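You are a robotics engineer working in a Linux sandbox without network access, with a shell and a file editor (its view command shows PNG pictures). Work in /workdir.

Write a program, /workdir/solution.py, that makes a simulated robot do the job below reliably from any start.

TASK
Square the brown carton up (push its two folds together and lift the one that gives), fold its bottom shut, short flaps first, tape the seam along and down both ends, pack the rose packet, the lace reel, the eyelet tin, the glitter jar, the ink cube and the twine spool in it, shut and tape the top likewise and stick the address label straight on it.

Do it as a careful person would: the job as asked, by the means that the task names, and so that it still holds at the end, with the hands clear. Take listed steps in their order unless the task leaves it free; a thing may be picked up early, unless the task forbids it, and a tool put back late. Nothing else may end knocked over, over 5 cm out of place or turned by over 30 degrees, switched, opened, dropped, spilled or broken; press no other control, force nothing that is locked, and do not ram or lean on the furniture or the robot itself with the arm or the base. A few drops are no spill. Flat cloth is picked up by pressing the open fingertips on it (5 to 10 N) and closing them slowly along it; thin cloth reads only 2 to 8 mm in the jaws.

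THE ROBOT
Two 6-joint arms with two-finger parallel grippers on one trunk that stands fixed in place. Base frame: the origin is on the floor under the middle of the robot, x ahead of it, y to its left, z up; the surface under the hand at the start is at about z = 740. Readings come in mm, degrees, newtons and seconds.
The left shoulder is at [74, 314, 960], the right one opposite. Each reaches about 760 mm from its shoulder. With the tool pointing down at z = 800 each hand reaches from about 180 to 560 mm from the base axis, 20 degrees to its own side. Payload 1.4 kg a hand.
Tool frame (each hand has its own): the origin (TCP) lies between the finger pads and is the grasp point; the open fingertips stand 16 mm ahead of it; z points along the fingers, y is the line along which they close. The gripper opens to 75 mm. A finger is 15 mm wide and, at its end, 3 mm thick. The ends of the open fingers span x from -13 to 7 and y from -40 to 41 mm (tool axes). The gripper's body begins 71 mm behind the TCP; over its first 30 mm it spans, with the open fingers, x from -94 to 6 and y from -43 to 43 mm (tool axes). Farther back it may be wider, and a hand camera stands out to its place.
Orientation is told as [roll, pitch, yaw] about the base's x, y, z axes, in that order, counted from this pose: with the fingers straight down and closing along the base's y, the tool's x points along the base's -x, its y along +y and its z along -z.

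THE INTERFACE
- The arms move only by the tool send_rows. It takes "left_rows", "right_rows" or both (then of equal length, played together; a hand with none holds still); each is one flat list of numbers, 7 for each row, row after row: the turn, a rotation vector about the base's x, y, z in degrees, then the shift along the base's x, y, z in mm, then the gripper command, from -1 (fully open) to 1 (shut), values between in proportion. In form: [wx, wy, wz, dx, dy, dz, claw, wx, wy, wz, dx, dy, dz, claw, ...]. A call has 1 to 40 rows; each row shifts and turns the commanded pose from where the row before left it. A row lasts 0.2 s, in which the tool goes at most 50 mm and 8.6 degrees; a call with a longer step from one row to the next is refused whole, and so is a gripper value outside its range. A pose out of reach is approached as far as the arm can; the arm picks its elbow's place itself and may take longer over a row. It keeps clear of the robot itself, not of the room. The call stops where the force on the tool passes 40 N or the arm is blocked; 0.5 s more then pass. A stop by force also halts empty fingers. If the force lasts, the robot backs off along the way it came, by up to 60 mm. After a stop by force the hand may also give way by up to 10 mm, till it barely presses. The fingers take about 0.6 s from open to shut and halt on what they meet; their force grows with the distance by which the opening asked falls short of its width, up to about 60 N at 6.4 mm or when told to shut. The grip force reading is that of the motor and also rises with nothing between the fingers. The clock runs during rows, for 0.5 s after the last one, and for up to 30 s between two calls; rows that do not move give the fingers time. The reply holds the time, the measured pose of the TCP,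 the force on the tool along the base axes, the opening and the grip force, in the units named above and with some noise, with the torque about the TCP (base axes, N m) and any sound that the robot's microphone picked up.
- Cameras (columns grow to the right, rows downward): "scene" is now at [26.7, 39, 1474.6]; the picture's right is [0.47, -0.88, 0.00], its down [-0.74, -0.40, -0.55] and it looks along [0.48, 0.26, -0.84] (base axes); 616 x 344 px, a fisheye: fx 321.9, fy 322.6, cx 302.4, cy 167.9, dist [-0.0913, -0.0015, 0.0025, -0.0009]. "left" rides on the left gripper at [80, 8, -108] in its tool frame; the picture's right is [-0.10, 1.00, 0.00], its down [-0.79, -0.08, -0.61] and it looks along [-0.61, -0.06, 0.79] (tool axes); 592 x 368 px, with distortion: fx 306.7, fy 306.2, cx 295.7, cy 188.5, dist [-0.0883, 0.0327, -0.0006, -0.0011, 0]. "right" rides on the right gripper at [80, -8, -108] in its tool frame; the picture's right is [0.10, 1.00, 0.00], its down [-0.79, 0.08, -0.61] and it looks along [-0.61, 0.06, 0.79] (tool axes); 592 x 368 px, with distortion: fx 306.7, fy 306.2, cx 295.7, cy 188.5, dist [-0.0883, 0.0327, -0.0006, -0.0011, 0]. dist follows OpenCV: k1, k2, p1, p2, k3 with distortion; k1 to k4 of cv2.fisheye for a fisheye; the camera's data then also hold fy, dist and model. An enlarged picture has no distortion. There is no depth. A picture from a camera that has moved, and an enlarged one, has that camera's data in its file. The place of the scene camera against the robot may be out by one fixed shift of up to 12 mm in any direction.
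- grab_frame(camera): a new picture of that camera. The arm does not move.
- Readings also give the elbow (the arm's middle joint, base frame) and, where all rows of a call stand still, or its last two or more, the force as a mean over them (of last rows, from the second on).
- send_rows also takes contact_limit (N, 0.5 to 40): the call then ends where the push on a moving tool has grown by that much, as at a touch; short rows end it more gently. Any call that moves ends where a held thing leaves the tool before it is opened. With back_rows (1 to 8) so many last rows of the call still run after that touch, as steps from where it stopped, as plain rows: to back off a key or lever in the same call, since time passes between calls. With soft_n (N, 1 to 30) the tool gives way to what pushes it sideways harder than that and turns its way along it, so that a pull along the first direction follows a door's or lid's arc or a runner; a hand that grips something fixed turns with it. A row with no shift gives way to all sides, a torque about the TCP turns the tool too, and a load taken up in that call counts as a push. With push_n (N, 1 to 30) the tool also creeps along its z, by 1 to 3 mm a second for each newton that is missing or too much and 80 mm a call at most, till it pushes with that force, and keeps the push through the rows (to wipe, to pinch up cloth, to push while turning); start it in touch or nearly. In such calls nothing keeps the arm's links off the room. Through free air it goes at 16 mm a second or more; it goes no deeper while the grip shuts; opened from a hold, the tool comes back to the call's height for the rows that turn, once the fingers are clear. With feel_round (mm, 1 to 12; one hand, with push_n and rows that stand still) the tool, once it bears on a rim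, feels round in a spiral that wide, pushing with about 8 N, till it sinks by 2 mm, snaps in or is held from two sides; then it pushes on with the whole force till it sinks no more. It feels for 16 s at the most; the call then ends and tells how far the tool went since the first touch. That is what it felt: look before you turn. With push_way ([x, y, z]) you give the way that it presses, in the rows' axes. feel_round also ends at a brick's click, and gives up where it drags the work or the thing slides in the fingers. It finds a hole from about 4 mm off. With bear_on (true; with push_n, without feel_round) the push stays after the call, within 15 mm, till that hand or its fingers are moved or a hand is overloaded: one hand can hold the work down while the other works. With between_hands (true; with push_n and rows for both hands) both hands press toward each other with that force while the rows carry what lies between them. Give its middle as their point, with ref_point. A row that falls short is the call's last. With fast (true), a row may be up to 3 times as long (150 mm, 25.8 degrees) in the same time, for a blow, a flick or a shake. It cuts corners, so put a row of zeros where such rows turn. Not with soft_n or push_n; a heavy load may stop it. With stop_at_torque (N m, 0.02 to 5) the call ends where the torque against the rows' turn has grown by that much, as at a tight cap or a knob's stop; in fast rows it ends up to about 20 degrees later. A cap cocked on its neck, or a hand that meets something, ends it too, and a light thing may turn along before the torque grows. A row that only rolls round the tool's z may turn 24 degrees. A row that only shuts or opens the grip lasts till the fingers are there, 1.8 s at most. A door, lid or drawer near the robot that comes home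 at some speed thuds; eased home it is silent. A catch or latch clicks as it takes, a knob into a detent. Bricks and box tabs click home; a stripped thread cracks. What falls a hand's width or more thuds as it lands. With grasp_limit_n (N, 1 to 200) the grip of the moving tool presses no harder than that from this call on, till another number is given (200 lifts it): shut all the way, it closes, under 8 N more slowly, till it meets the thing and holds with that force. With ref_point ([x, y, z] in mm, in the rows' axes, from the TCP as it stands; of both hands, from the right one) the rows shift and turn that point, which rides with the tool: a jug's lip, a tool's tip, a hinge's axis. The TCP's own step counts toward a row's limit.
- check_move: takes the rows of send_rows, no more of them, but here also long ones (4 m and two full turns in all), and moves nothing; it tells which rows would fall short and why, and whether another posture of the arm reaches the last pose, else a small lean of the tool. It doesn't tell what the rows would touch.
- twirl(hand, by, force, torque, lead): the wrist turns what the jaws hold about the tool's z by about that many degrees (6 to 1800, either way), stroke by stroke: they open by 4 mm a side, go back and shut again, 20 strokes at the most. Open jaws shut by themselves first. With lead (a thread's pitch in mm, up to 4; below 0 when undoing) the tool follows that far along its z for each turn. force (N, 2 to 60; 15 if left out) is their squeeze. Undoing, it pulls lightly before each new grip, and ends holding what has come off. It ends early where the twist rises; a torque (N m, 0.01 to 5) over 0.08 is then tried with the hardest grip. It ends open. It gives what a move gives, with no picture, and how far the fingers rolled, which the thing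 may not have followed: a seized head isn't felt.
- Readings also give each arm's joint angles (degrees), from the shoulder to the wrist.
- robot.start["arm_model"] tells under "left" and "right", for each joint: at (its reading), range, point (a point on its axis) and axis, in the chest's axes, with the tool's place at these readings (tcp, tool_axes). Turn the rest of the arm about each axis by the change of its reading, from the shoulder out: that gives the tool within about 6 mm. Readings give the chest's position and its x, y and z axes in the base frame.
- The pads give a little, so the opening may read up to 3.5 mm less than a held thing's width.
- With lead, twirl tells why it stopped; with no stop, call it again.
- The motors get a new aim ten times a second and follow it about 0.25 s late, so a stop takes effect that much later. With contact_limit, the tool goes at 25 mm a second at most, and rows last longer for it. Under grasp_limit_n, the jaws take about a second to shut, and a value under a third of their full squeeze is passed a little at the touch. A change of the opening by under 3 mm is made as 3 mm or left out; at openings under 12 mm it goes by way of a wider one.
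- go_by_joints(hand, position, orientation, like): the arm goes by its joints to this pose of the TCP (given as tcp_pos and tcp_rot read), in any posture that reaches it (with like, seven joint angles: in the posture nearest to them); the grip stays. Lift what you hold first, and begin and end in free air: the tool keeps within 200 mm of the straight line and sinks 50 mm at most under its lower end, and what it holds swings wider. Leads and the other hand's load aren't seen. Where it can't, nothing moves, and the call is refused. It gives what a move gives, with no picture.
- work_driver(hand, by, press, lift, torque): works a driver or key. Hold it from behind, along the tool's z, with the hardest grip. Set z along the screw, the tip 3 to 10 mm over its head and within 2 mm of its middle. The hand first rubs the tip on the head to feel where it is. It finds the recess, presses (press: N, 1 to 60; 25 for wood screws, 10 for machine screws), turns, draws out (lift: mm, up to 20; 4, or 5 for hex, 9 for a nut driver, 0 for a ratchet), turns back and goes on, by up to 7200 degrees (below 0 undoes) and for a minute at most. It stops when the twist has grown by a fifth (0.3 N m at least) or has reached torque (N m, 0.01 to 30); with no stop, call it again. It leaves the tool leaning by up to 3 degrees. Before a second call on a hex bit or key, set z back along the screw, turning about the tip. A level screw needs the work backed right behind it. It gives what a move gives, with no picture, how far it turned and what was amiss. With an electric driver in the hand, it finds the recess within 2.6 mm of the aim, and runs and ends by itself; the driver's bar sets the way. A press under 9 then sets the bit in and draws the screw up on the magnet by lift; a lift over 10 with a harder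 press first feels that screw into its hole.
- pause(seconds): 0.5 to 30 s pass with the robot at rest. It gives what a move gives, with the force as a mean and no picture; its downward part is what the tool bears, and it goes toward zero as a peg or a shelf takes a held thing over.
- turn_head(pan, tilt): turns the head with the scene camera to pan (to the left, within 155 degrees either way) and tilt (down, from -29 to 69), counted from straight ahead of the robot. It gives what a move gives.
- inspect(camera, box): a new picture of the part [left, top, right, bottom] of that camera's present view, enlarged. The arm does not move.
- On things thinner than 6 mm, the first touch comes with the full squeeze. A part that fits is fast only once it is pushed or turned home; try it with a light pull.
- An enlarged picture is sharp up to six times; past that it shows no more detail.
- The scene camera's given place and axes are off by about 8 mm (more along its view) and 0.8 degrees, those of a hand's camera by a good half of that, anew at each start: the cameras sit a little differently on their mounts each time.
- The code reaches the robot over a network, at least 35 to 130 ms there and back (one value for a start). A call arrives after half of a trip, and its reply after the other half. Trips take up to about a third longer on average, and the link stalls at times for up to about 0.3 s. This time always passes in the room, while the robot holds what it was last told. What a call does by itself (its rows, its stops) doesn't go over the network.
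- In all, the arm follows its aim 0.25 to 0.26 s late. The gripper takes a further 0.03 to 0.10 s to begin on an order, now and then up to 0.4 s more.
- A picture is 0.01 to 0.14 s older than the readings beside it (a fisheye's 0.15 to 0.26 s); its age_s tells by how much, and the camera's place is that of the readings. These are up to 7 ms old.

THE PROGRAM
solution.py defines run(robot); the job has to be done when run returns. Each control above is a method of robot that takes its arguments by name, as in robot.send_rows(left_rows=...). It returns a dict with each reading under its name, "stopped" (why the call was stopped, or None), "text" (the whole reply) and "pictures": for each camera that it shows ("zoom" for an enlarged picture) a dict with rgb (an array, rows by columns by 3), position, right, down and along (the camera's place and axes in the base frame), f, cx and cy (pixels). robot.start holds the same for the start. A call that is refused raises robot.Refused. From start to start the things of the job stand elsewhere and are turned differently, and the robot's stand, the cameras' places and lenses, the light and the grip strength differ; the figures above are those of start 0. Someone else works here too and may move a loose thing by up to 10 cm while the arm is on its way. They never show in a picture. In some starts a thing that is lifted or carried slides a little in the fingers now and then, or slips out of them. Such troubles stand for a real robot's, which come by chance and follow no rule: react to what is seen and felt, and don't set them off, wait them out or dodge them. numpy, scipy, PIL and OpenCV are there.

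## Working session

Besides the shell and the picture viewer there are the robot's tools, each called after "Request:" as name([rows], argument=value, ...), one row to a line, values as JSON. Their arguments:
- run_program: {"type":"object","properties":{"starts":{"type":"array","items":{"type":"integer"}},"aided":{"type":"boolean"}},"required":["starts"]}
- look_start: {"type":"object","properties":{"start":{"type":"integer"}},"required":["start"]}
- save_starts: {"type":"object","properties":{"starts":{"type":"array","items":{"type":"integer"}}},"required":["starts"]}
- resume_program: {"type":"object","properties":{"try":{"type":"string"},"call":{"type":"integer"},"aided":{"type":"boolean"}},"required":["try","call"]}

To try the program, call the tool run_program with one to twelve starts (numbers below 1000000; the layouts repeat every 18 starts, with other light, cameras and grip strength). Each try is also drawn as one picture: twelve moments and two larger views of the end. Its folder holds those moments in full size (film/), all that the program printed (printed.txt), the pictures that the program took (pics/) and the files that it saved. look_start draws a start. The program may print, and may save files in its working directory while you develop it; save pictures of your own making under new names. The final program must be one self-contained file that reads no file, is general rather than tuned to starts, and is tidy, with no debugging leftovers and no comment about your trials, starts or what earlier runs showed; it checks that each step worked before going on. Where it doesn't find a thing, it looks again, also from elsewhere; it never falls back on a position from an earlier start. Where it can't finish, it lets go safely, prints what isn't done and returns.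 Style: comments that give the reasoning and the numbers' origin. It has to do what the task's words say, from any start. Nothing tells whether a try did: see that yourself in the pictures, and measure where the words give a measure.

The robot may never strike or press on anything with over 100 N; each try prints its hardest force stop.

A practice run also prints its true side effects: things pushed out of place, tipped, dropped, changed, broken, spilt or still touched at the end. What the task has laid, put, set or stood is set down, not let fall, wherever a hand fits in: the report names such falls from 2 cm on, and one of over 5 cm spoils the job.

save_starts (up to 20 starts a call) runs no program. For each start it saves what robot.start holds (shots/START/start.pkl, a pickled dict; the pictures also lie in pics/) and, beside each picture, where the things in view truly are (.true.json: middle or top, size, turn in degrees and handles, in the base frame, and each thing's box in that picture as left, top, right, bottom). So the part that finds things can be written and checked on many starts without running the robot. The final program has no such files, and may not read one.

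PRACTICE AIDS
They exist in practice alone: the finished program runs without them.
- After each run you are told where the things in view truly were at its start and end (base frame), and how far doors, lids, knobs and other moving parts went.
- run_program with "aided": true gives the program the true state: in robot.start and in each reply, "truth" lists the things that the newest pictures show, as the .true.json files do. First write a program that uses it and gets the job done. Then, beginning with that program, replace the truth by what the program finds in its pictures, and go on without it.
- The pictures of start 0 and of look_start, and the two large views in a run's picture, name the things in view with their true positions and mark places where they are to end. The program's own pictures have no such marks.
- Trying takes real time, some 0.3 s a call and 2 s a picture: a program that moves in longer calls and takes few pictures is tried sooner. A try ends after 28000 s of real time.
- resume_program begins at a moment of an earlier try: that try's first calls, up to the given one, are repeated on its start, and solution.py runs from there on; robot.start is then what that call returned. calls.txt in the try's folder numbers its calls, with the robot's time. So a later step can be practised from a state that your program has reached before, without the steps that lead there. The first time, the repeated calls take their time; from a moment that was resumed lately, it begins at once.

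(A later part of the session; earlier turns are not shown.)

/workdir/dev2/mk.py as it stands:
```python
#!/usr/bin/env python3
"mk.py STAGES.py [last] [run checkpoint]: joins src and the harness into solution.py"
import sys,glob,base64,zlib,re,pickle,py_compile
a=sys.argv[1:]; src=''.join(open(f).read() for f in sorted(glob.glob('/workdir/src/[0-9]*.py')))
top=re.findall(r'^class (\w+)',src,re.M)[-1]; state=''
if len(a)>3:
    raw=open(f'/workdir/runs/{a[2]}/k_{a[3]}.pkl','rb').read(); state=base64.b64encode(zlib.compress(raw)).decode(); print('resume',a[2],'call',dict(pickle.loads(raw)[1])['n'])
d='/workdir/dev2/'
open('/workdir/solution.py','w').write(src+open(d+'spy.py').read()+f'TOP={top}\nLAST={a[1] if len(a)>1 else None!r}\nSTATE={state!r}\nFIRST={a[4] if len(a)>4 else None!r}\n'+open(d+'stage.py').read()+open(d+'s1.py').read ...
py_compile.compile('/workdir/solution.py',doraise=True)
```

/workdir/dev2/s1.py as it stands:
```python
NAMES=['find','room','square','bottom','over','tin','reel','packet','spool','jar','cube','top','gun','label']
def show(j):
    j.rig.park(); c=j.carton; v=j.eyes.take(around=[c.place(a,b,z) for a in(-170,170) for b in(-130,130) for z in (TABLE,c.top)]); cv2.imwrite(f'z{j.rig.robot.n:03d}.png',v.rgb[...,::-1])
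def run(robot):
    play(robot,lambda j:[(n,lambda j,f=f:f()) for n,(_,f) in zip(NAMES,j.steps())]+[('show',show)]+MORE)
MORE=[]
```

```bash
cd /workdir; cat src/10_flat.py; 
```

```text
# ---------------------------------------------------------------- making room, squaring up

WORK_X = 395.0                        # nearer, the base plate is in the tape gun's way


class Squaring(Handling):
    """Brings the flat carton to where both hands work well, and squares it up there."""

    def choose_places(self):
        """As near and as far right as may be, for the things to be packed lie on the left."""
        for y in range(-30, 101, 10):
            # The left hand needs 25 mm of table in front of the carton, and room from the base
            # plate; the balls that stand for the hand reach some 20 mm too far that way.
            for x in np.arange(max(390, self.rig.terrain.near_edge + 162), 480, 3):
                place = Place(vec(x, y, 0), -90)
                if self.left.room(self.pin(place, -14, TABLE).pushing(-5 * EZ)) > -12:
                    break
            fold = np.array([self.fold(place, angle) + v * place.v for angle in (0, 15, 30) for v in range(-140, 141, 20)])
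            aims = [self.under_fold(place, 0, -25, 36), self.under_fold(place, 16, 20, 52)]
            if (min(block.distance(fold).min() for block in self.gun.blocks() + self.label.blocks()) > 15
                    and self.rig.terrain.distance(fold).min() > 5
                    and self.fits(self.right, aims, FULL_OPEN, ["carton"] + [item.name for item in self.items]) > 4):
                break
        self.flat_place = place
        self.work = vec(WORK_X, np.clip(y - 40, -45, 20), 0)

    def flat_footprint(self, place):
        return Block(place(WIDTH / 2, 0, TABLE), place.axes, ((LENGTH + WIDTH) / 2 + 12, FLAP + 62, 50))

    def keep_out(self):
        """Where the flat carton will slide, the left hand will stop it, and the carton will stand."""
        start, end = self.carton.place, self.flat_place
        way = [Place(start.centre + share * (end.centre - start.centre), start.yaw + share * (end.yaw - start.yaw))
               for share in np.linspace(0, 1, 5)]
        return [*map(self.flat_footprint, way), Block(end(-150, 30, TABLE), end.axes, (65, 65, 50)),
                Block(at_height(self.work, TABLE) - 400 * EY, np.eye(3), (400, 565, 50))]

    def in_the_way(self, blocks):
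        return sorted((item for item in self.items
                       if min(block.distance(item.outline(item.place)).min() for block in blocks) < -4),
                      key=lambda item: item.place.centre[1])

    def make_room(self):
        """Moves the things that are in the way; the far ones may have to wait for the carton's move."""
        self.choose_places()
        for _ in range(2):
            for item in self.in_the_way(self.keep_out()):
                self.move_aside(item, self.keep_out())
        left_over = self.in_the_way(self.keep_out()[1:5])
        if left_over:
            raise Trouble(f"the {left_over[0].name} cannot be got out of the carton's way")
        self.slide_flat_carton()
        for item in self.in_the_way(self.keep_out()):
            if not self.move_aside(item, self.keep_out()):
                raise Trouble(f"the {item.name} cannot be got out of the way")

    def see_flat_carton(self):
        """Locates the flat carton with the scene camera."""
        eyes = self.eyes
        self.rig.park()
        place = eyes.find_flat_carton()
        view = eyes.take(around=[place(u, v, TABLE) for u in (-150, 320) for v in (-165, 165)])
        values = np.zeros(3)
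        for reach in (25, 10, 4):
            edges = eyes.flat_edges(view, place.moved(values), reach)
            if len(edges[0]) < 40:
                raise Trouble("the flat carton's edges do not show")
            values = fit(lambda v: outline_misses(view, place.moved(v), edges), values, vec(30, 30, 6), reach / 3)
        self.note_carton(self.carton.but(place=place.moved(values)))
        return self.carton.place

    def slide_flat_carton(self):
        arm, goal = self.right, self.flat_place
        spots = [(WIDTH / 2 + 25, v, TABLE + 13) for v in (-70, 0)]
        for _ in range(4):
            place = self.see_flat_carton()
            beyond, aside, _ = place.centre - goal.centre
            if -5 < beyond < 14 and abs(aside) < 10 and place.off(goal)[1] < 4:
                return
            plan = self.plan_drag(arm, "carton", place, goal, spots, lambda yaw: FULL_OPEN)
            if plan is None:
                break
            self.rig.travel(arm, self.pressing(place, *plan[0]).back(70), FULL_OPEN)
            self.drag(arm, place, goal, plan[0], 8)
        raise Trouble("the flat carton could not be slid into place")

    def fold(self, place, angle):
        """The middle of the right fold, with the tube opened by an angle."""
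        return place(LENGTH / 2 + (WIDTH + 2) * cos(angle), 0, TABLE + BOARD + WIDTH * sin(angle))

    def at_other_fold(self, aim, place, angle, force):
        """An aim that pushes the right fold at the left one; any higher would only tip the tube."""
        fold = self.fold(place, angle)
        return aim.pushing(force * unit(place(-LENGTH / 2, 0, TABLE) - fold), fold - 15 * place.v)

    def under_fold(self, place, angle, depth, lean, force=0):
        """The right hand's lower finger, reaching `depth` past the right fold as that rises by `angle`."""
        axes = leaning(-place.u, lean, -place.v)
        point = self.fold(place, angle) - 15 * place.v + axes @ vec(0, -3, depth)
        point[2] = max(point[2], TABLE + 3)
        return self.at_other_fold(finger_aim(point, axes, -1), place, angle, force)

    def back_lean(self, angle):
        """The fold sticks to a finger's back as long as that faces the left fold to within 15 degrees."""
        return np.interp(angle, (8, 22, 48, 76, 101, 135), (24, 18, 9, 0, -9, -22))

    def behind_fold(self, place, angle, force=0, depth=19):
        """The shut right hand with the right fold on a finger's back, `depth` from the tip.

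        The back slopes by 20 degrees, up to a ledge 77 mm from the tip.
        """
        axes = leaning(-place.u, self.back_lean(angle), -place.v)
        tip = self.fold(place, angle) - 25 * place.v + axes @ vec(0, -min(2 + 0.37 * depth, 25), depth)
        return self.at_other_fold(Aim(tip, axes), place, angle, force)

    def at_left_fold(self, place, u, lean, z=TABLE + 6):
        return Aim(place(u, -10, z), leaning(place.u, lean, -place.v))

    def pin(self, place, depth, z):
        """The left hand's lower finger, `depth` in from the near edge of the left short flap."""
        return finger_aim(place(35, depth - SHORT_WALL / 2 - FLAP, z + 1), leaning(place.v, 36, -place.u), -1)

    def pin_lower_layer(self):
        """Sets a left fingertip on the lower long flap, which sticks out 3.5 mm from the short one above."""
        rig, arm, place = self.rig, self.left, self.carton.place
        rig.travel(arm, self.pin(place, -14, TABLE + 75), FULL_OPEN)
        rig.move(arm, self.pin(place, -14, TABLE + 5), step=15)
        table = TABLE + rig.bear(arm, self.pin(place, -14, TABLE), -5 * EZ)[2]
        for further in (0, 4, 8):
            # The tip goes into the gap between the layers, till it nudges the carton, and then down.
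            rig.move(arm, arm.aim.slack(), self.pin(place, further - 9, table + 5.5), step=3)
            rig.settle(arm)
            rig.move(arm, self.pin(place, further + 5, table + 5.5), self.pin(place, further + 7, table + BOARD), step=2)
            if rig.bear(arm, arm.aim.shifted(1.5 * place.v), -14 * EZ)[2] > -1.7:
                return
        rig.lift_off(arm, 70 * EZ)
        raise Trouble("the finger does not get on the carton's lower layer")

    def prime(self):
        """Pushing the folds together only jams a tube that lies dead flat, so the right fold is
        first lifted a little while the lower layer is pinned.  The creases keep a third of that."""
        rig, left, right = self.rig, self.left, self.right
        place = self.carton.place
        beside = self.under_fold(place, 0, 0, 36).shifted(10 * place.u)
        rig.travel(right, beside.shifted(70 * EZ), FULL_OPEN)
        rig.move(right, beside.shifted(3 * EZ), step=15)
        beside = beside.shifted(rig.bear(right, beside.shifted(-2 * EZ), -4 * EZ)[2] * EZ)
        rig.move(right, beside.shifted(2 * EZ), step=3)
        self.pin_lower_layer()
        self.mark("pinned")
        rig.move(right, beside.shifted(-6 * place.u))
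        rig.settle(right)
        lifting = [self.under_fold(place, *at).pushing(2 * (EZ - place.u)) for at in ((6, 14, 36), (14, 20, 40), (16, 22, 52))]
        rig.move(right, beside.shifted(-19 * place.u), *lifting, step=4)
        rig.wait(3)
        self.mark("primed")
        rig.follow({left: [left.aim.slack().shifted(shift) for shift in (4 * EZ, 14 * EZ - 10 * place.v)],
                    right: [right.aim.slack()]}, step=3)
        rig.shift(left, 70 * EZ - 6 * place.v, step=25)
        self.note_carton(self.carton.but(corner=15))

    def stop_left_fold(self):
        """The left hand's shut fingers stand on the table against the left fold."""
        rig, arm, place = self.rig, self.left, self.carton.place
        rig.travel(arm, self.at_left_fold(place, -138, 25, TABLE + 100), 0)
        rig.move(arm, self.at_left_fold(place, -138, 25, TABLE + 5), step=12)
        rig.settle(arm)
        rig.move(arm, self.at_left_fold(place, -124, 25, TABLE + 5).pushing(place.u), step=4)
        rig.bear(arm, self.at_left_fold(place, -124, 25, TABLE + 1), -10 * EZ)
        self.mark("stop")

    def squeeze(self, aim):
        """Takes the right hand to an aim while the left one braces; tells how far short it stays."""
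        stop, u = self.left.aim, self.carton.place.u
        braced = stop.slack().pushing(0.7 * norm(aim.force) * u - 10 * EZ)
        self.rig.follow({self.right: [aim], self.left: [braced]}, step=5, rest=1)
        self.mark("push")
        return self.right.lag @ u

    def push_ajar(self):
        """The first push is the hardest, and the fold would slide up a bare finger.  So it is taken
        into the corner between finger and palm.  Still flat, the tube stops the hand 15 mm short."""
        rig, place = self.rig, self.carton.place
        scoop = [self.under_fold(place, *at) for at in ((4, 8, 36), (12, 20, 42), (22, 45, 55), (32, 60, 54))]
        rig.move(self.right, *scoop[2:], step=6)
        if all(self.squeeze(self.under_fold(place, 37, 84, 51, force)) > 3 for force in (5, 10, 16, 24)):
            raise Trouble("the carton does not open")
        # The jaws take no wider angle.  Held there for a while, the tube comes to rest at 8 degrees.
        rig.wait(8)
        self.squeeze(scoop[3])
        rig.move(self.right, *scoop[2::-1], scoop[0].shifted(25 * place.u + 5 * EZ), step=5)
        self.right.jaws = 0
        rig.move(self.right, self.behind_fold(place, 8).shifted(25 * place.u + 20 * EZ), step=6)
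        self.note_carton(self.carton.but(corner=8))

    def push_square(self):
        """The shut right hand carries the right fold up its arc.  Returns the place as that hand felt it."""
        felt, corner = self.carton.place, self.carton.corner
        self.rig.move(self.right, self.behind_fold(felt, corner).shifted(12 * felt.u), step=6)
        for _ in range(2):
            felt = Place(felt(self.squeeze(self.behind_fold(felt, corner, 5)), 0, 0), felt.yaw)
        for angle in (14, 22, 34, 48, 62, 76):
            # A hand that meets nothing swings 20 mm past its aim.
            if angle > corner and self.squeeze(self.behind_fold(felt, angle, 7)) < -15 and corner < 15:
                raise Trouble("the carton's fold slipped off the finger")
        return felt

    def over_bend(self, felt):
        """Let go at 90 degrees, the tube falls back to 30.  Bent to its limit of 135, it keeps 90."""
        rig, left, right, start = self.rig, self.left, self.right, self.carton.place
        slide = max((self.flat_place(83, 0, 0) - start.centre) @ start.u, 0)

        def slid(place, angle):
            return Place(place(slide * max(cos(angle) / cos(119), 0), 0, 0), place.yaw)

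        def pressing(angle, force):
            place = slid(felt, 119)
            aim = self.behind_fold(place, angle, force / 5, depth=74 + 18 * sin(self.back_lean(angle)))
            return aim.pushing(-force * EZ, self.fold(place, angle))

        # The left hand slides the lower wall along, while the right one holds the upper wall back.
        for angle, lean in ((84, 30), (92, 37), (101, 45), (110, 52), (119, 58)):
            sliding = self.at_left_fold(slid(start, angle), -124 + 12 * cos(angle), lean, TABLE + 12)
            rig.follow({right: [self.behind_fold(slid(felt, angle), angle, 5, depth=(angle - 40) / 2)],
                        left: [sliding.pushing(4 * start.u)]}, step=6)
        self.mark("bent")
        # The ledge comes down on the upper wall; from then on the table's grip holds the lower one.
        rig.move(right, self.behind_fold(slid(felt, 119), 119, 5, depth=62), pressing(123, 8), step=5)
        place = slid(start, 119)
        rig.move(left, left.aim.slack().shifted(-30 * place.u + 4 * EZ), step=6)
        rig.move(left, self.at_left_fold(place, -236, 58, TABLE + 70), self.at_left_fold(place, -336, 30, TABLE + 180), step=25)
        self.mark("alone")
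        rig.move(right, pressing(129, 9), pressing(135, 10), step=5)
        rig.wait(12)
        self.mark("held")
        rig.move(right, *[pressing(angle, 0) for angle in (130, 118, 106)], pressing(100, 0).shifted(12 * EZ), step=6)
        rig.shift(right, 35 * EZ + 25 * place.u, step=6)
        self.mark("freed")
        rig.move(right, Aim(right.aim.tip + 90 * EZ + 40 * place.u, leaning(place.v, 20)), step=25)
        self.note_carton(self.carton.but(place=place, corner=93))

    def square_up(self):
        """Opens the lying tube to a right angle, from flat or from wherever a failed go has left it."""
        if self.carton.corner < 7:
            self.slide_flat_carton()
            self.prime()
            self.stop_left_fold()
            self.push_ajar()
        else:
            self.stop_left_fold()
            place = self.carton.place
            self.rig.travel(self.right, self.behind_fold(place, self.carton.corner).shifted(25 * place.u + 40 * EZ), 0)
        self.over_bend(self.push_square())
        corner = self.see_carton(["corner"]).corner
        if not 82 < corner < 102:
            raise Trouble(f"the carton's corner rests at {corner:.0f} degrees")

    def see_carton(self, loose=(), guesses=None, park=True):
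        """Locates the carton with the scene camera, near its last place and then farther off.

        `loose` names the angles that are in doubt; after a mishap it may look like any of `guesses`.
        """
        guesses = guesses or [self.carton]
        if park:
            self.rig.park()
        corners = np.array([plate.centre + plate.axes @ (plate.half * (a, b, 0)) for guess in guesses
                            for plate in guess.plates() for a in (-1, 1) for b in (-1, 1)])
        for reach, twist in ((25, 10), (115, 30), (170, 90)):
            margin = (reach + 15 + twist / 2) * (EX + EY)
            view = self.eyes.take(around=np.r_[corners + margin, corners - margin])
            share, carton = max((self.eyes.fit_carton(view, guess, loose, reach, twist) for guess in guesses),
                                key=lambda pair: pair[0])
            if share > (0.6 if reach > 25 else 0.75):           # of its outline that shows where it should
                self.note_carton(carton)
                moved = min(guess.place.off(carton.place)[0] for guess in guesses)
                return self.see_carton(loose, park=False) if reach > 25 and moved > 10 else carton
        raise Trouble("the carton does not look as it should")

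    def mark(self, word):
        pass
```

```bash
cd /workdir; cat src/11_fold.py src/12_tape.py
```

```text
# ------------------------------------------------------------- standing up, folding flaps

PINCH = 20                            # N on the board


class Folding(Squaring):
    """Stands the carton up, turns it and folds its upper flaps.

    A hand can only push a flap sideways, for the far flap is out of reach from behind.  So the
    short flaps are folded with the carton crosswise, and the long ones after a quarter turn.
    """

    def pinch(self, aim, depth):
        """Takes a flap with the left hand."""
        rig, arm = self.rig, self.left
        rig.travel(arm, aim.back(depth), 48)
        rig.move(arm, aim.back(depth / 2))
        rig.settle(arm, within=1.5)
        rig.move(arm, aim)
        if not 1.5 < rig.grip(arm, 0, PINCH) < 6:
            self.unpinch(-depth * aim.axes[:, 2])
            raise Trouble("the fingers missed the carton's flap")

    def unpinch(self, retreat):
        self.rig.grip(self.left, 45)
        self.rig.shift(self.left, retreat)

    def stand_up(self):
        """Lifts the lying tube by its upper bottom flap and sets it on end, bottom up."""
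        place, corner = self.carton.place, self.carton.corner
        middle = place(WIDTH / 2 * cos(corner), 0, TABLE + BOARD + WIDTH / 2)
        tip = place(20 + WIDTH * cos(corner), -110, TABLE + WIDTH * sin(corner) + 1.5 * BOARD)
        flat = tool_axes(place.v * cos(50) + place.u * sin(50), -place.u)      # in the flap's plane

        def carrying(tipped, share, lift):
            rotation = turn(EZ, share * (-90 - place.yaw)) @ turn(-place.u, tipped)
            height = TABLE + (LONG_WALL / 2 + FLAP) * sin(tipped) + (WIDTH / 2 + BOARD) * cos(tipped) + lift
            centre = at_height(middle + share * (self.work - middle), height)
            return Aim(centre + rotation @ (tip - middle), rotation @ flat).pushing(1.1 * EZ, centre)

        # The hand cannot lie level here, so it bends the flap up till the tube follows.
        self.pinch(Aim(tip, turn(-place.u, 18) @ flat), 52)
        self.mark("pinched")
        stages = ((14, 0, 6), (25, 0.3, 15), (45, 0.7, 22), (65, 1, 22), (85, 1, 20), (90, 1, 15))
        self.rig.move(self.left, *[carrying(*stage) for stage in stages], step=12)
        self.rig.move(self.left, carrying(90, 1, 1).slack(), step=4)
        self.unpinch(42 * EZ + 50 * EY)
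        self.note_carton(Carton(Place(self.work, -90), corner=corner))
        self.see_carton(["corner"])

    def erect(self):
        if self.carton.corner > 7:                              # not the first go
            place = self.carton.place if self.carton.lying else self.flat_place
            self.see_carton(["corner"], [Carton(Place(self.work, -90))]
                            + [Carton(place, lying=True, corner=corner) for corner in (3, 20, 40, 65, 90)])
        if self.carton.lying and self.carton.corner < 82:
            self.square_up()
        if self.carton.lying:
            self.stand_up()

    def on_flap(self, outward, hinge, radius, angle, lean, camera_side, force, away=0):
        """A shut hand on a flap that is folded in by `angle`, `radius` from its hinge."""
        along, normal = EZ * cos(angle) - outward * sin(angle), outward * cos(angle) + EZ * sin(angle)
        tip = hinge + radius * along + (4 + away) * normal
        return Aim(tip, leaning(-outward, lean, camera_side)).pushing(-force * normal)

    def on_shorts(self, angles, away=0):
        carton, paths = self.carton, {}
        for arm in self.rig.arms:
            outward = carton.place.u * arm.side * np.sign(carton.place.u[1])
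            hinge = carton.place(0, 0, carton.middle + SHORT_WALL / 2) + outward * (LENGTH + BOARD) / 2
            # The hand rights itself to stay off the rim, but leans enough to clear the other hand.
            paths[arm] = [self.on_flap(outward, hinge, 62, angle, np.interp(angle, (0, 90, 130, 150, 170), (55, 35, 30, 22, 12)),
                                       outward, 0 if away else np.interp(angle, (0, 60), (0, 3.5)),
                                       away + np.interp(angle, (100, 140), (0, 3))) for angle in angles]
        return paths

    def fold_shorts(self, deepest):
        """A crease keeps about 0.6 of the angle it was held at, so the flaps go far into the box."""
        rig = self.rig
        self.see_carton()
        for arm, (aim,) in self.on_shorts([0], 40).items():
            rig.travel(arm, aim, 0)
        rig.follow(self.on_shorts([0, 15, 30, 45, 60, 75, 90, 105, 120, 135, 147, deepest]), step=7)
        rig.wait(10)
        self.mark("shorts")
        rig.follow(self.on_shorts([147, 135, 120, 105, 90]), step=10)
        rig.follow(self.on_shorts([80, 60], 25), step=12)
        self.note_carton(self.carton.but(short=(92, 92)))

    def bring(self, yaw, centre, lift):
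        """Takes the standing carton to a place, crosswise (yaw 90) or lengthwise (180).

        It is held by the long flap that is on the far side in the one, on the left in the other.
        """
        end = Place(centre, yaw)

        def holding(share, up):
            place = Place(start.centre + share * (end.centre - start.centre), start.yaw + share * (end.yaw - start.yaw))
            return Aim(place(20, -(WIDTH + BOARD) / 2, self.carton.rim + FLAP - 24 + up), leaning(-place.u, 50))

        for _ in range(3):
            seen = self.see_carton().place
            start = Place(seen.centre, 135 + wrap(seen.yaw - 135, 180))
            distance, twist = start.off(end)
            if distance < 14 and twist < 6:
                return
            self.pinch(holding(0, 0), 75)
            self.rig.move(self.left, *[holding(share, lift) for share in np.linspace(0, 1, 7)], step=12)
            self.rig.move(self.left, holding(1, 0), step=4)
            self.unpinch(42 * EZ + 50 * end.u)
            self.note_carton(self.carton.but(place=Place(end.centre, seen.yaw + end.yaw - start.yaw)))
        raise Trouble("the carton does not stay where it is put")

    def seam(self):
        """The carton's place with u pointing away from the robot."""
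        return Place(self.carton.place.centre, wrap(self.carton.place.yaw, 180))

    def on_longs(self, arms, angles, away=0):
        place, paths = self.seam(), {}
        for arm in arms:
            outward = place.v * arm.side
            hinge = place(0, arm.side * (WIDTH + BOARD) / 2, self.carton.rim)
            paths[arm] = [self.on_flap(outward, hinge, 55, angle, np.interp(angle, (0, 90), (55, 40)), -place.u,
                                       0 if away else np.interp(angle, (0, 60, 80, 90), (0, 4, 6, 10)), away) for angle in angles]
        return paths

    def fold_longs(self, *arms, start=0):
        """Takes the long flaps on these hands' sides down, and keeps them down."""
        for arm, (aim,) in self.on_longs(arms, [start], 40).items():
            self.rig.travel(arm, aim, 0)
        self.rig.follow(self.on_longs(arms, [angle for angle in (0, 15, 30, 45, 60, 70, 80, 90) if angle >= start]), step=6, rest=2)
        self.mark("longs")

    def see_longs(self):
        """How far the long flap on each hand's side is folded: not yet, sprung back, or taped."""
        carton = self.carton.but(place=self.seam())
        pairs = [*itertools.product((0, 52), repeat=2), (90, 90)]
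        return dict(zip((self.right, self.left), self.see_carton(["long"], [carton.but(long=pair) for pair in pairs]).long))

    def crease_longs(self):
        """Folds both long flaps and lets them spring back, for only a look tells whether they went
        down: one that jams on a short flap just pushes the carton aside."""
        self.fold_longs(*self.rig.arms)
        self.rig.wait(3)
        self.rig.follow(self.on_longs(self.rig.arms, [75, 60, 45]))
        self.rig.follow(self.on_longs(self.rig.arms, [40], 35))

    def astride(self, across, above, force=0):
        """The left hand with one open finger on each long flap, near the robot's end of the seam."""
        return self.pressing(self.seam(), (-77, across + 5, self.carton.top - 2 + above), -35, 35).pushing(-force * EZ)

    def hold_shut(self, folded):
        """Ends with the left hand holding both long flaps down.  The one that is folded farther goes
        first; it keeps the short flaps out of the other's way."""
        rig, left, right = self.rig, self.left, self.right
        for arm in sorted(rig.arms, key=lambda arm: -folded[arm]):
            self.fold_longs(arm, start=45 if folded[arm] > 30 else 0)
        rig.move(left, *self.on_longs([left], [75, 60])[left], *self.on_longs([left], [50], 35)[left], step=10)
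        left.jaws = FULL_OPEN
        rig.move(left, self.astride(8, 80), step=20)
        rig.move(left, self.astride(8, 35), self.astride(0, 1), self.astride(0, 0, 14), step=5, rest=1)
        self.mark("astride")
        if norm(left.lag) > 11:                                 # 4 to 7 mm on shut flaps
            raise Trouble("the long flaps do not go down")
        self.note_carton(self.carton.but(long=(90, 90)))
        rig.move(right, right.aim.slack().shifted(25 * EZ - 10 * self.seam().v), step=6)
        rig.shift(right, 40 * EZ - 120 * self.seam().v, step=25)

    def slide_to(self, centre):
        """Puts the carton lengthwise again once its long flaps are folded and offer no hold."""
        place, goal = self.seam(), Place(centre, 0)
        distance, twist = place.off(goal)
        if distance > 25 or twist > 9:
            hold = (0, 5, self.carton.top), -35, 35
            self.rig.travel(self.left, self.pressing(place, *hold).shifted(85 * EZ), FULL_OPEN)
            self.drag(self.left, place, goal, hold, 12)
            self.note_carton(self.carton.but(place=goal))
            self.see_longs()


# --------------------------------------------------------------------------------- taping

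# In the gun's frame (u from the handle to the roller, v to the blade's side, z up as it lies).
ROLLER, ROLLER_RADIUS = vec(234, -33, 0), 12.5
GUN_MIDDLE, GUN_WEIGHT = vec(125, 10, -5), 4.8
GUN_BALLS = vec((-45, 0, 0, 18), (0, 0, 0, 18), (55, 30, 0, 30), (127, 28, 0, 56), (185, -15, 0, 38), (228, -22, 0, 36))
HANDLE_HEIGHT = TABLE + 29


class GunGrip:
    """How the right hand holds the gun's handle: `along` it, and leaning toward the roller."""

    def __init__(self, along, lean, camera_side):
        self.camera_side = camera_side
        self.axes = tool_axes(vec(sin(lean), 0, -cos(lean)), camera_side * EX)
        self.tip = along * EX + TIP_AHEAD * self.axes[:, 2]

    def at(self, origin, axes, borne=1):
        aim = Aim(origin + axes @ self.tip, axes @ self.axes)
        return aim.pushing(borne * GUN_WEIGHT * EZ, origin + axes @ GUN_MIDDLE)

    def lying(self, place, lift=0, borne=0):
        return self.at(place(0, 0, HANDLE_HEIGHT + lift), place.axes, borne)

    def rolling(self, roller, axes, force=ZERO):
        return self.at(roller - axes @ ROLLER, axes).pushing(force, roller)

    def gun_in(self, pose):
        """The gun's origin and axes, given the hand's pose."""
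        axes = pose.axes @ self.axes.T
        return pose.tip - axes @ self.tip, axes

    def cargo(self):
        return np.c_[(GUN_BALLS[:, :3] - self.tip) @ self.axes, GUN_BALLS[:, 3]]


# Taping needs the camera toward the roller, and for that the gun has to lie turned to the left.
# As it lies at first it takes another grip, more upright the nearer it is to the base plate.
TAPING_GRIP = GunGrip(40, 22, 1)
CARRYING_GRIPS = [GunGrip(30, lean, -1) for lean in (25, 12, 0, -10, 35)]


class Taping(Folding):
    """Handles the tape gun.  It is drawn toward the robot, nose down."""

    gun_home = gun_rest = None        # where it belongs, and where it waits between the seams
    passes = 0                        # over the seam in hand

    def gun_ease(self, grip, place):
        return self.fits(self.right, [grip.lying(place), grip.lying(place, 90), grip.lying(place, 45, 1)], 56, [self.gun.name])

    def carrying_grip(self, *places):
        return max(CARRYING_GRIPS, key=lambda grip: min(12, *(self.gun_ease(grip, place) for place in places)))

    def choose_gun_rest(self, carrying):
        """A free place beside the work where both grips reach the gun."""
        terrain, rated = self.rig.terrain, []
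        for x, y, yaw in grid(np.arange(250, 400, 15), np.arange(-500, -360, 15), (55, 65, 75)).reshape(-1, 3):
            place = Place(vec(x, y, 0), yaw)
            centres = place(0, 0, TABLE + 10) + GUN_BALLS[:, :3] @ place.axes.T
            room = min((terrain.distance(centres) - GUN_BALLS[:, 3]).min(),
                       (norm((centres - self.work)[:, :2]) - GUN_BALLS[:, 3]).min() - 150,     # the turning carton
                       terrain.read(terrain.to_edge, centres[3:]).min() - 25)
            if room > 3:
                rated.append((min(room, 15, *(self.gun_ease(grip, place) for grip in (carrying, TAPING_GRIP)))
                              - norm(place.centre - vec(300, -410, 0)) / 50 - abs(yaw - 65) / 10, place))
        rating, place = max(rated, key=lambda pair: pair[0], default=(-9, None))
        if rating < -2:
            raise Trouble("there is no room to lay the tape gun ready")
        return place

    def take_gun(self, grip):
        rig, arm, gun = self.rig, self.right, self.gun
        # The fingers hide the gun from the hand's camera unless the hand stands off to that side.
        for _ in range(3):
            rig.travel(arm, grip.lying(gun.place, 135).shifted(70 * grip.camera_side * gun.place.u + 20 * gun.place.v), FULL_OPEN)
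            self.look("over")
            if self.still_there(arm, gun):
                break
        if self.gun_ease(grip, gun.place) < -3:
            raise Trouble("the tape gun has been moved out of this grip's reach")
        arm.jaws = 56
        rig.move(arm, grip.lying(gun.place, 80), grip.lying(gun.place, 40), step=20)
        rig.settle(arm, within=1)
        rig.move(arm, grip.lying(gun.place))
        rig.settle(arm, within=1.5)
        if not 18 < rig.grip(arm, 0) < 26:
            rig.grip(arm, 56)
            raise Trouble("the fingers missed the tape gun's handle")
        rig.move(arm, grip.lying(gun.place, 3, 1), grip.lying(gun.place, 60, 1), step=8, rest=1)
        arm.take(grip.cargo(), functools.partial(self.lay_gun, grip, gun.place))
        rig.obstacles[gun.name] = []

    def lay_gun(self, grip, place):
        rig, arm = self.rig, self.right
        rig.travel(arm, grip.lying(place, 60, 1))
        rig.move(arm, grip.lying(place, 12, 1))
        rig.settle(arm, within=1.5)
        rig.move(arm, grip.lying(place, 0, 1), grip.lying(place), step=3)
        rig.grip(arm, 56)
        arm.release()
        rig.move(arm, grip.lying(place, 90), step=20)
        self.note(self.gun, place)

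    def lay_gun_ready(self):
        self.look_for(self.gun)
        if self.gun_home and self.gun.place.off(self.gun_rest)[0] < 25 and self.gun_ease(TAPING_GRIP, self.gun.place) > 2:
            return
        grip = self.carrying_grip(self.gun.place)
        self.gun_rest = self.choose_gun_rest(grip)
        self.take_gun(grip)
        self.gun_home = self.gun_home or self.gun.place
        self.lay_gun(grip, self.gun_rest)
        self.look_for(self.gun)

    def return_gun(self):
        self.look_for(self.gun)
        grip = self.carrying_grip(self.gun.place, self.gun_home)
        self.take_gun(grip)
        self.lay_gun(grip, self.gun_home)
        self.look_for(self.gun)
        distance, twist = self.gun.place.off(self.gun_home)
        if distance > 25 or twist > 10:
            raise Trouble("the tape gun is not back in its place")

    def tape_shut(self, centre):
        """Folds the long flaps and tapes them; False if both jam on the short ones."""
        rig, grip = self.rig, TAPING_GRIP
        self.lay_gun_ready()
        folded = self.see_longs()
        if max(folded.values()) < 30:
            self.crease_longs()
            folded = self.see_longs()
        if max(folded.values()) < 30:
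            return False
        if min(folded.values()) > 30:
            self.slide_to(centre)
        self.hold_shut(folded)
        self.take_gun(grip)
        rips, self.passes = rig.heard("rip"), self.passes + 1
        self.tape_seam(grip)
        self.lay_gun(grip, self.gun_rest)
        self.see_carton()
        # New tape rips off its roll audibly every 20 mm: 12 times along the seam, 3 down each end.
        if self.taped_share() < 0.9 or (self.passes == 1 and rig.heard("rip") - rips < 18):
            raise Trouble("the tape did not take hold all the way")
        self.passes = 0
        return True

    def taped_share(self):
        """On how much of the upper seam the scene camera sees tape, which is yellower than the flaps."""
        place = self.seam()
        points = place.centre + grid(np.arange(-108, 109, 9), (-8, 8, -60, 60), [self.carton.top])[:, :, 0] @ place.axes.T
        view = self.eyes.take(around=[place(u, v, self.carton.top) for u in (-140, 140) for v in (-110, 110)])
        yellow = self.eyes.hues(view, sample(view.rgb, view.pixels(points)))[..., 1]
        return np.mean(yellow[:, :2].min(1) - np.median(yellow[:, 2:]) > 0.17)

    def look(self, word):
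        pass

    def beside_tape(self, above, force=0):
        """The shut left hand on the left long flap, clear of the gun."""
        place = self.seam()
        return Aim(place(-40, 60, self.carton.top + 3 + above), leaning(-place.v, 46, -place.u)).pushing(-force * EZ)

    def tape_seam(self, grip):
        rig, left, right, place = self.rig, self.left, self.right, self.seam()
        wall, top = LENGTH / 2 + BOARD + ROLLER_RADIUS, ROLLER_RADIUS
        rolling = 9 if self.passes == 1 else 12     # N on the roller; tape takes hold from about 6 N
        drift = np.zeros((2, 3))      # a shift and a turn that keep the roller on its track

        def roll(u, z, slope, force=(0, 0), step=4):
            roller, push = place(u, 0, self.carton.top + z), force[0] * place.u + force[1] * EZ
            axes = spin(drift[1]) @ place.axes @ turn(EY, slope) @ turn(EX, 90)
            rig.follow({right: [grip.rolling(roller + drift[0], axes, push)],
                        left: [hold.pushing(-0.7 * force[0] * place.u)]}, step=step)
            origin, axes = grip.gun_in(right.pose)
            missing = roller - origin - axes @ ROLLER
            if right.width < 15:
                raise Trouble("the tape gun slipped out of the fingers")
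            if norm(missing) > 25:                              # it keeps within 10 mm
                raise Trouble("the tape gun's roller does not find the carton where it should be")
            drift[0] = np.clip(drift[0] + 0.5 * (missing - push * (missing @ push) / (push @ push + 1e-9)), -12, 12)
            drift[1] = np.clip(drift[1] + 0.5 * np.degrees(np.cross(axes[:, 2], -place.v)), -5, 5)
            self.rolled(grip, u, z, slope, force, drift.ravel())

        hold = left.aim.pushing(-6 * EZ)
        rig.travel(right, grip.rolling(place(120, -130, self.carton.top + 40), place.axes @ turn(EY, 66) @ turn(EX, 90)))
        for u, z, slope in ((135, 36, 70), (160, 10, 73), (152, -54, 75)):
            roll(u, z, slope, step=15)
        roll(wall, -54, 75, (-3, 0))
        for z in (-54, -46, -36, -26, -14):
            roll(wall, z, 75, (-rolling, 0))
        # The end walls jut out under the flaps, and a roller that cuts a corner gets caught there.
        roll(wall, -12, 75, (-1, 0))
        roll(wall + 3, 18, 73, step=6)
        roll(106, 20, 72, step=6)
        roll(106, top, 72, (0, -4))
        for u in (104, 90, 76, 62):
            roll(u, top, 72, (0, -rolling))
        self.mark("half")
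        # The tape holds the flaps now, and the left hand makes way.
        rig.lift_off(left, 20 * EZ + 12 * place.v)
        left.jaws = 0
        rig.move(left, left.aim.shifted(50 * place.v), self.beside_tape(20), self.beside_tape(6), step=10)
        rig.bear(left, self.beside_tape(0), -20 * EZ)
        hold = left.aim
        for u in np.linspace(48, -108, 12):
            roll(u, top, np.interp(u, (-108, 60), (40, 72)), (0, -rolling), 5)
        roll(-112, top, 40, (0, -1))
        roll(-wall - 4, 14, 40, step=6)
        roll(-wall - 10, -18, 40, step=6)
        roll(-wall, -17, 40, (3, 0))
        for z in (-14, -22, -32, -42, -52):
            roll(-wall, z, 42, (rolling, 0))
        self.mark("near")
        # Raising the handle brings the blade down on the tape.
        for slope in (48, 54, 60):
            roll(-wall, -52, slope, (5, 0))
        for u, z in ((-150, -50), (-165, -20), (-165, 40)):
            roll(u, z, 62, step=8)
        rig.lift_off(left, 60 * EZ + 40 * place.v)
        self.mark("taped")

    def rolled(self, *a):
        pass
```

```bash
cd /workdir; cat src/13_pack.py; cat dev2/lg; cd dev2; ./mk.py s1.py show
```

```text
# ------------------------------------------------------------------- turning over, packing

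FLOOR = TABLE + 2 * BOARD

# The short flaps will sweep both ends of the box, so everything goes into three rows across its
# middle.  For each place: u (to the right) and v (away from the robot) where a thing is set
# down, the height of what it stands on, and the least and most that the hand can lean there
# with its camera and its wrist's motor between the flaps.  The hand gets no farther left; the tin
# deflects the reel that way as it goes to the wall, and the jar nudges the spool.
PLACES = {"eyelet tin": (31, 6, 0, (15, 22)), "lace reel": (-16, 6, 0, (0, 1)), "rose packet": (4, -12, 0, (6, 10)),
          "twine spool": (-17, -1, 0, (-1, 0)), "glitter jar": (25, -1, 0, (12, 18)), "ink cube": (1, -1, 38, (0, 9))}


class Packing(Taping):
    """Turns the carton right way up and fills it."""

    def quarter_turn(self):
        """Tips the carton away from the robot, squeezed between the two hands' shut fingertips.

        They hold it near its centre of gravity, where their friction is enough for it to follow
        as they twist by 77 degrees; the table does the rest.  With half the squeeze it slides.
        """
        rig, place = self.rig, self.seam()
        # Of the spots that are held: u, how far the edge that it tips over is ahead, and the height.
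        along, ahead, height = (-26, 78, 154) if self.carton.on_end else (-30, 154, 112)
        inward = {arm: -arm.side * place.v for arm in rig.arms}
        spots = {arm: place(along, 0, TABLE) - (WIDTH / 2 + BOARD + 1) * way for arm, way in inward.items()}

        def aim(arm, u, z, twist, out=0, force=0):
            return Aim(spots[arm] + u * place.u + z * EZ - out * inward[arm],
                       turn(place.v, twist) @ leaning(inward[arm], 48, -place.u)).pushing(force * inward[arm])

        def both(*stages, **options):
            rig.follow({arm: [aim(arm, *stage) for stage in stages] for arm in rig.arms}, **options)

        for arm in rig.arms:
            rig.travel(arm, aim(arm, 0, height + 15, -55, 28), 0)
        both((0, height, -55, 8))
        rig.settle(*rig.arms, within=1.5)
        both((0, height, -55), (0, height, -55, -2, 3), step=3, rest=1)
        for arm, way in inward.items():
            spots[arm] = spots[arm] + way * ((arm.pose.tip - spots[arm]) @ way)
        both((0, height, -55, 0, 15), step=4, rest=1)
        summit = np.degrees(np.arctan2(ahead, height))
        both(*[(0, 8 + ahead * sin(min(angle, summit)) + height * cos(min(angle, summit)), angle - 55, 0, 15)
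               for angle in (0, 15, 30, 45, 60, 77)], step=6)
        both((10, ahead + 22, 22, 0, 15), (25, ahead + 2, 22, 0, 15), step=4, rest=1)
        self.mark("landed")
        if max((arm.lag @ way for arm, way in inward.items())) > 12:
            raise Trouble("the carton slipped from between the hands")
        both((25, ahead + 2, 22), (25, ahead + 2, 22, 10), step=4)
        both((25, ahead + 30, 0, 40))
        return place(along + 25, 0, 0)

    def turn_over(self):
        """Bottom up and right way up, the carton has the same outline; only the tape tells which it is."""
        held = self.carton.place.centre
        for _ in range(5):
            place, corner = Place(held, self.seam().yaw), self.carton.corner
            shut = Carton(place, corner=corner, short=(90, 90), long=(90, 90))
            self.see_carton(["corner"], [shut, shut.but(place=Place(place(26, 0, 0), place.yaw), on_end=True)])
            if not self.carton.on_end and self.taped_share() < 0.5:
                self.note_carton(Carton(self.carton.place, corner=self.carton.corner, shut_below=True))
                return self.see_carton(["corner"])
            on_end, held = self.carton.on_end, self.quarter_turn()
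            held = held - 30 * place.u * on_end
        raise Trouble("the carton does not turn over")

    def crosswise(self):
        """The carton's place with u to the right."""
        return Place(self.carton.place.centre, -90 + wrap(self.carton.place.yaw + 90, 180))

    def way_in(self, aim):
        """Aims from above the flaps down to near one in the box.  High up, the hand must lean to reach."""
        outward, box = unit(at_height(aim.tip - self.left.points[0], 0)), self.crosswise()
        near = aim.shifted(30 * EZ + 11 * box.u)                 # so the camera cannot land on the left flap
        return [Aim(at_height(near.tip + share * (box.centre - near.tip), TABLE + z), turn(np.cross(outward, EZ), lean) @ aim.axes)
                for z, lean, share in ((235, 16, 0.5), (165, 5, 0.3), (115, 0, 0))] + [near]

    def box_axes(self, v, lean):
        """Toward the far wall the hand also leans that way, which lifts the wrist's motor off the flap."""
        u = self.crosswise().u
        return turn(u, np.clip(v / 2 + 2, 0, 10)) @ leaning(u, lean)

    def in_box(self, grasp):
        """The aim that sets a held thing on its place, tilted if the hand cannot lean as it did."""
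        box, thing = self.crosswise(), grasp.thing
        u, v, height, leans = PLACES[thing.name]
        upright = grasp.at(Place(ZERO, box.yaw - grasp.yaw), 0)
        rotation = self.box_axes(v, np.clip(grasp.pitch, *leans)) @ upright.axes.T
        foot = box(u, v, FLOOR + height + thing.size[0] / 2 * norm(rotation[:2, 2]))
        return Aim(foot + rotation @ upright.tip, rotation @ upright.axes)

    def take_for_packing(self, thing):
        """Picks a thing up with a lean that suits its place in the box."""
        low, high = PLACES[thing.name][3]
        for _ in range(6):
            grasps = [g for g in self.grasps(self.left, thing, thing.place) if low - 16 <= g.pitch <= high + 16]
            if not grasps and not self.move_aside(thing, self.round_carton()):
                break
            grasp = min(grasps, key=lambda g: max(low - g.pitch, g.pitch - high, 0) // 6, default=None)
            if grasp and self.pick(grasp):
                return grasp
        raise Trouble(f"the left hand gets no hold on the {thing.name}")

    def round_carton(self):
        box = self.crosswise()
        return [Block(box(200, 0, TABLE), box.axes, (LENGTH / 2 + 255, 190, 50))]

    def set_in_box(self, thing):
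        rig, arm = self.rig, self.left
        grasp = self.take_for_packing(thing)
        self.see_carton(park=False)
        aim = self.in_box(grasp)
        way = self.way_in(aim)
        rig.travel(arm, way[0])
        if not self.holds(grasp):
            raise Trouble(f"the {thing.name} slipped out of the fingers")
        self.mark("way0")
        rig.move(arm, *way[1:3], step=15)
        rig.settle(arm, within=1.2)
        rig.move(arm, way[3], aim.shifted(12 * EZ), step=8)
        rig.move(arm, aim.shifted(-EZ), step=3)
        self.mark("set")
        rig.grip(arm, thing.size[1] + 6)
        arm.release()
        self.note(thing, None)
        rig.move(arm, aim.shifted(22 * EZ), way[3], step=8)
        return way

    def push_to_wall(self, thing, u, v):
        """The hand is too wide to set a thing down by a wall, so the shut fingers push it there."""
        box, (_, side, _, leans) = self.crosswise(), PLACES[thing.name]
        side, aims = np.sign(side), []
        # The fingers' backs slope; they meet its upper edge 3 to 7 mm from their middle.
        for at in (v - side * (thing.size[1] / 2 + 7 + 6), side * (WIDTH / 2 - thing.size[1] - 3)):
            axes = self.box_axes(at, np.mean(leans))
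            aims.append(Aim(box(u, at, FLOOR + thing.height - 11) + 3 * axes[:, 0], axes))
        way = self.way_in(aims[0])
        if self.left.aim.tip[2] > TABLE + 100:
            self.rig.travel(self.left, way[0], 0)
            self.rig.move(self.left, *way[1:3], step=15)
        self.rig.grip(self.left, 0)
        self.rig.move(self.left, way[3], aims[0].shifted(16 * EZ), aims[0], step=8)
        self.rig.move(self.left, aims[1], step=4)
        self.rig.settle(self.left, within=1.5)
        self.mark("pushed")
        clear = aims[1].shifted(6 * EZ - 5 * side * box.v)
        self.rig.move(self.left, clear)
        return self.way_in(clear)

    def see_in_box(self, thing):
        """A thing's u and v in the box, or None.  The near flap hides it from the scene camera."""
        box = self.crosswise()
        self.rig.travel(self.left, Aim(box(-30, 20, TABLE + 240), turn(box.u, 20) @ leaning(heading(box.yaw + 15), 0)), FULL_OPEN)
        view = self.eyes.take(self.left)
        found = self.eyes.find(view, thing, box.centre, 75, base=FLOOR + PLACES[thing.name][2])
        self.packed(thing, view, found)
        self.see_carton()
        return found and tuple((found.centre - self.carton.place.centre) @ self.crosswise().axes)[:2]

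    def pack(self, thing):
        u, v = PLACES[thing.name][:2]
        by_wall = np.sign(v) * (abs(v) > 5)
        if thing.place:
            way = self.set_in_box(thing)
            if by_wall:
                way = self.push_to_wall(thing, u, v)
            self.rig.move(self.left, *way[::-1], step=20)
        for _ in range(2):
            seen = self.see_in_box(thing)
            if not seen or not by_wall or by_wall * seen[1] > (WIDTH - thing.size[1]) / 2 - 6:
                return
            self.rig.move(self.left, *self.push_to_wall(thing, *seen)[::-1], step=20)

    def packed(self, *a):
        pass
#!/bin/bash
grep -v "^    f \|^   [ 0-9][0-9][0-9] \|@ push\|@ seen" /workdir/runs/$1/out.txt | cut -c1-${2:-190}
```

Request:
run_program(starts=[14,5], aided=true)

```text
start 14: the program ran to its end; ended at 1788 s after 895 calls; force stops 0; side effects: none; picture: runs/088_start14/film.png
truly, at the start (base frame, mm): brown carton middle [505.0, -165.0, 742.0], turned -90.0 degrees; rose packet middle [646.0, 40.0, 757.0], turned 150.0 degrees; brown carton inside top [460.0, -165.0, 828.0], turned -90.0 degrees; lace reel middle [485.0, 186.0, 753.0], turned 102.0 degrees; eyelet tin middle [664.0, 211.0, 753.0], turned 176.0 degrees; glitter jar middle [377.0, 236.0, 759.0], turned 6.0 degrees; ink cube middle [691.0, -208.0, 752.0], turned 174.0 degrees; twine spool middle [433.0, -5.0, 759.0], turned 9.0 degrees; address label middle [740.0, -380.0, 815.0], turned -90.0 degrees; brown carton back bottom flap middle [411.0, -335.0, 752.0], turned to 0.0 degrees (shut 90.0, open 0.0); brown carton front bottom flap middle [411.0, -165.0, 742.0], turned to 0.0 degrees (shut 90.0, open 0.0); brown carton left bottom flap middle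 [415.0, -130.0, 749.0], turned to 0.0 degrees (shut 90.0, open 0.0); brown carton back wall middle [505.0, -335.0, 752.0], turned to 178.0 degrees (shut 90.0, open 0.0); brown carton left wall middle [505.0, -130.0, 749.0], turned to 2.0 degrees (shut 90.0, open 0.0); second stapler arm middle [516.0, 285.0, 781.0], turned to -0.0 degrees (shut 0.0, open 9.0); stapler middle [515.0, 285.0, 756.0], turned -5.0 degrees
truly, at the end (base frame, mm): brown carton middle [408.0, -56.0, 793.0], turned 178.0 degrees; rose packet middle [406.0, -28.0, 764.0], turned -2.0 degrees; brown carton inside top [412.0, 31.0, 748.0], turned 178.0 degrees; lace reel middle [383.0, 90.0, 759.0], turned 156.0 degrees; eyelet tin middle [437.0, 89.0, 759.0], turned -169.0 degrees; glitter jar middle [433.0, 30.0, 765.0], turned 15.0 degrees; ink cube middle [402.0, 23.0, 797.0], turned 88.0 degrees; twine spool middle [384.0, 28.0, 765.0], turned 86.0 degrees; address label middle [410.0, -10.0, 845.0], turned -91.0 degrees
truly, parts that move: brown carton back bottom flap turns from 90 (shut) to 0 (open) degrees: 0 at the start, -12.3 to 90.4 on the way, 90 at the end; brown carton front bottom flap turns from 90 (shut) to 0 (open) degrees: 0 at the start, -0.1 to 90.4 on the way, 90 at the end; brown carton left bottom flap turns from 90 (shut) to 0 (open) degrees: 0 at the start, 0 to 157.5 on the way, 89.7 at the end; brown carton back wall turns from 90 (shut) to 0 (open) degrees: 178 at the start, 45 to 178 on the way, 92.3 at the end; brown carton left wall turns from 90 (shut) to 0 (open) degrees: 2 at the start, 2 to 129.4 on the way, 87.7 at the end; second stapler arm turns from 0 (shut) to 9 (open) degrees: -0 at the start, -0 to -0 on the way, -0 at the end; brown carton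 back top flap turns from 90 (shut) to 0 (open) degrees: 0 at the start, -2.5 to 90.4 on the way, 90.3 at the end; brown carton front top flap turns from 90 (shut) to 0 (open) degrees: 0 at the start, 0 to 90.5 on the way, 90.3 at the end

start 5: the program ran to its end; ended at 1159 s after 590 calls; force stops 1, the hardest at 40 N; side effects: none; picture: runs/088_start5/film.png
truly, at the start (base frame, mm): brown carton middle [382.0, -89.0, 742.0], turned -97.0 degrees; rose packet middle [446.0, 140.0, 757.0], turned 75.0 degrees; brown carton inside top [337.0, -84.0, 828.0], turned -97.0 degrees; lace reel middle [260.0, 131.0, 753.0], turned -15.0 degrees; eyelet tin middle [345.0, 174.0, 753.0], turned 109.0 degrees; glitter jar middle [508.0, 296.0, 759.0], turned -116.0 degrees; ink cube middle [610.0, 64.0, 752.0], turned 134.0 degrees; twine spool middle [527.0, 140.0, 759.0], turned 74.0 degrees; address label middle [630.0, -285.0, 815.0], turned -85.0 degrees; brown carton left bottom flap middle [296.0, -44.0, 749.0], turned to 0.0 degrees (shut 90.0, open 0.0); brown carton front bottom flap middle [288.0, -78.0, 742.0], turned to 0.0 degrees (shut 90.0, open 0.0); brown carton left wall middle [386.0, -54.0, 749.0], turned to 2.0 degrees (shut 90.0, open 0.0); brown carton back bottom flap middle [269.0, -247.0, 752.0], turned to 0.0 degrees (shut 90.0, open 0.0); brown carton left top flap middle [475.0, -64.0, 749.0], turned to 0.0 degrees (shut 90.0, open 0.0); brown carton back wall middle [362.0, -258.0, 752.0], turned to 178.0 degrees (shut 90.0, open 0.0); second stapler arm middle [416.0, 385.0, 781.0], turned to -0.0 degrees (shut 0.0, open 9.0)
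truly, at the end (base frame, mm): brown carton middle [391.0, -30.0, 792.0], turned 90.0 degrees; rose packet middle [318.0, 259.0, 757.0], turned 170.0 degrees; lace reel middle [501.0, -7.0, 759.0], turned -174.0 degrees; eyelet tin middle [537.0, -46.0, 759.0], turned 9.0 degrees; glitter jar middle [508.0, 296.0, 759.0], turned -116.0 degrees; ink cube middle [440.0, 258.0, 752.0], turned 173.0 degrees; twine spool middle [512.0, 218.0, 759.0], turned 158.0 degrees; address label middle [630.0, -285.0, 815.0], turned -85.0 degrees; second stapler arm middle [416.0, 385.0, 781.0], turned to -0.0 degrees (shut 0.0, open 9.0); parcel tape roll middle [435.0, -690.0, 764.0], turned -90.0 degrees; red tape gun middle [364.0, -354.0, 769.0], turned 63.0 degrees; stapler middle [415.0, 385.0, 756.0], turned -5.0 degrees
truly, parts that move: brown carton left bottom flap turns from 90 (shut) to 0 (open) degrees: 0 at the start, 0 to 158.4 on the way, 89.9 at the end; brown carton front bottom flap turns from 90 (shut) to 0 (open) degrees: 0 at the start, -0.1 to 90.4 on the way, 90.2 at the end; brown carton left wall turns from 90 (shut) to 0 (open) degrees: 2 at the start, 2 to 130.7 on the way, 87.8 at the end; brown carton back bottom flap turns from 90 (shut) to 0 (open) degrees: 0 at the start, -12.9 to 90.4 on the way, 90.2 at the end; brown carton left top flap turns from 90 (shut) to 0 (open) degrees: 0 at the start, 0 to 2.1 on the way, 1.1 at the end; brown carton back wall turns from 90 (shut) to 0 (open) degrees: 178 at the start, 45 to 178 on the way, 92.2 at the end; second stapler arm turns from 0 (shut) to 9 (open) degrees: -0 at the start, -0 to -0 on the way, -0 at the end; brown carton front top flap turns from 90 (shut) to 0 (open) degrees: 0 at the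 start, 0 to 2.1 on the way, 0.5 at the end
```

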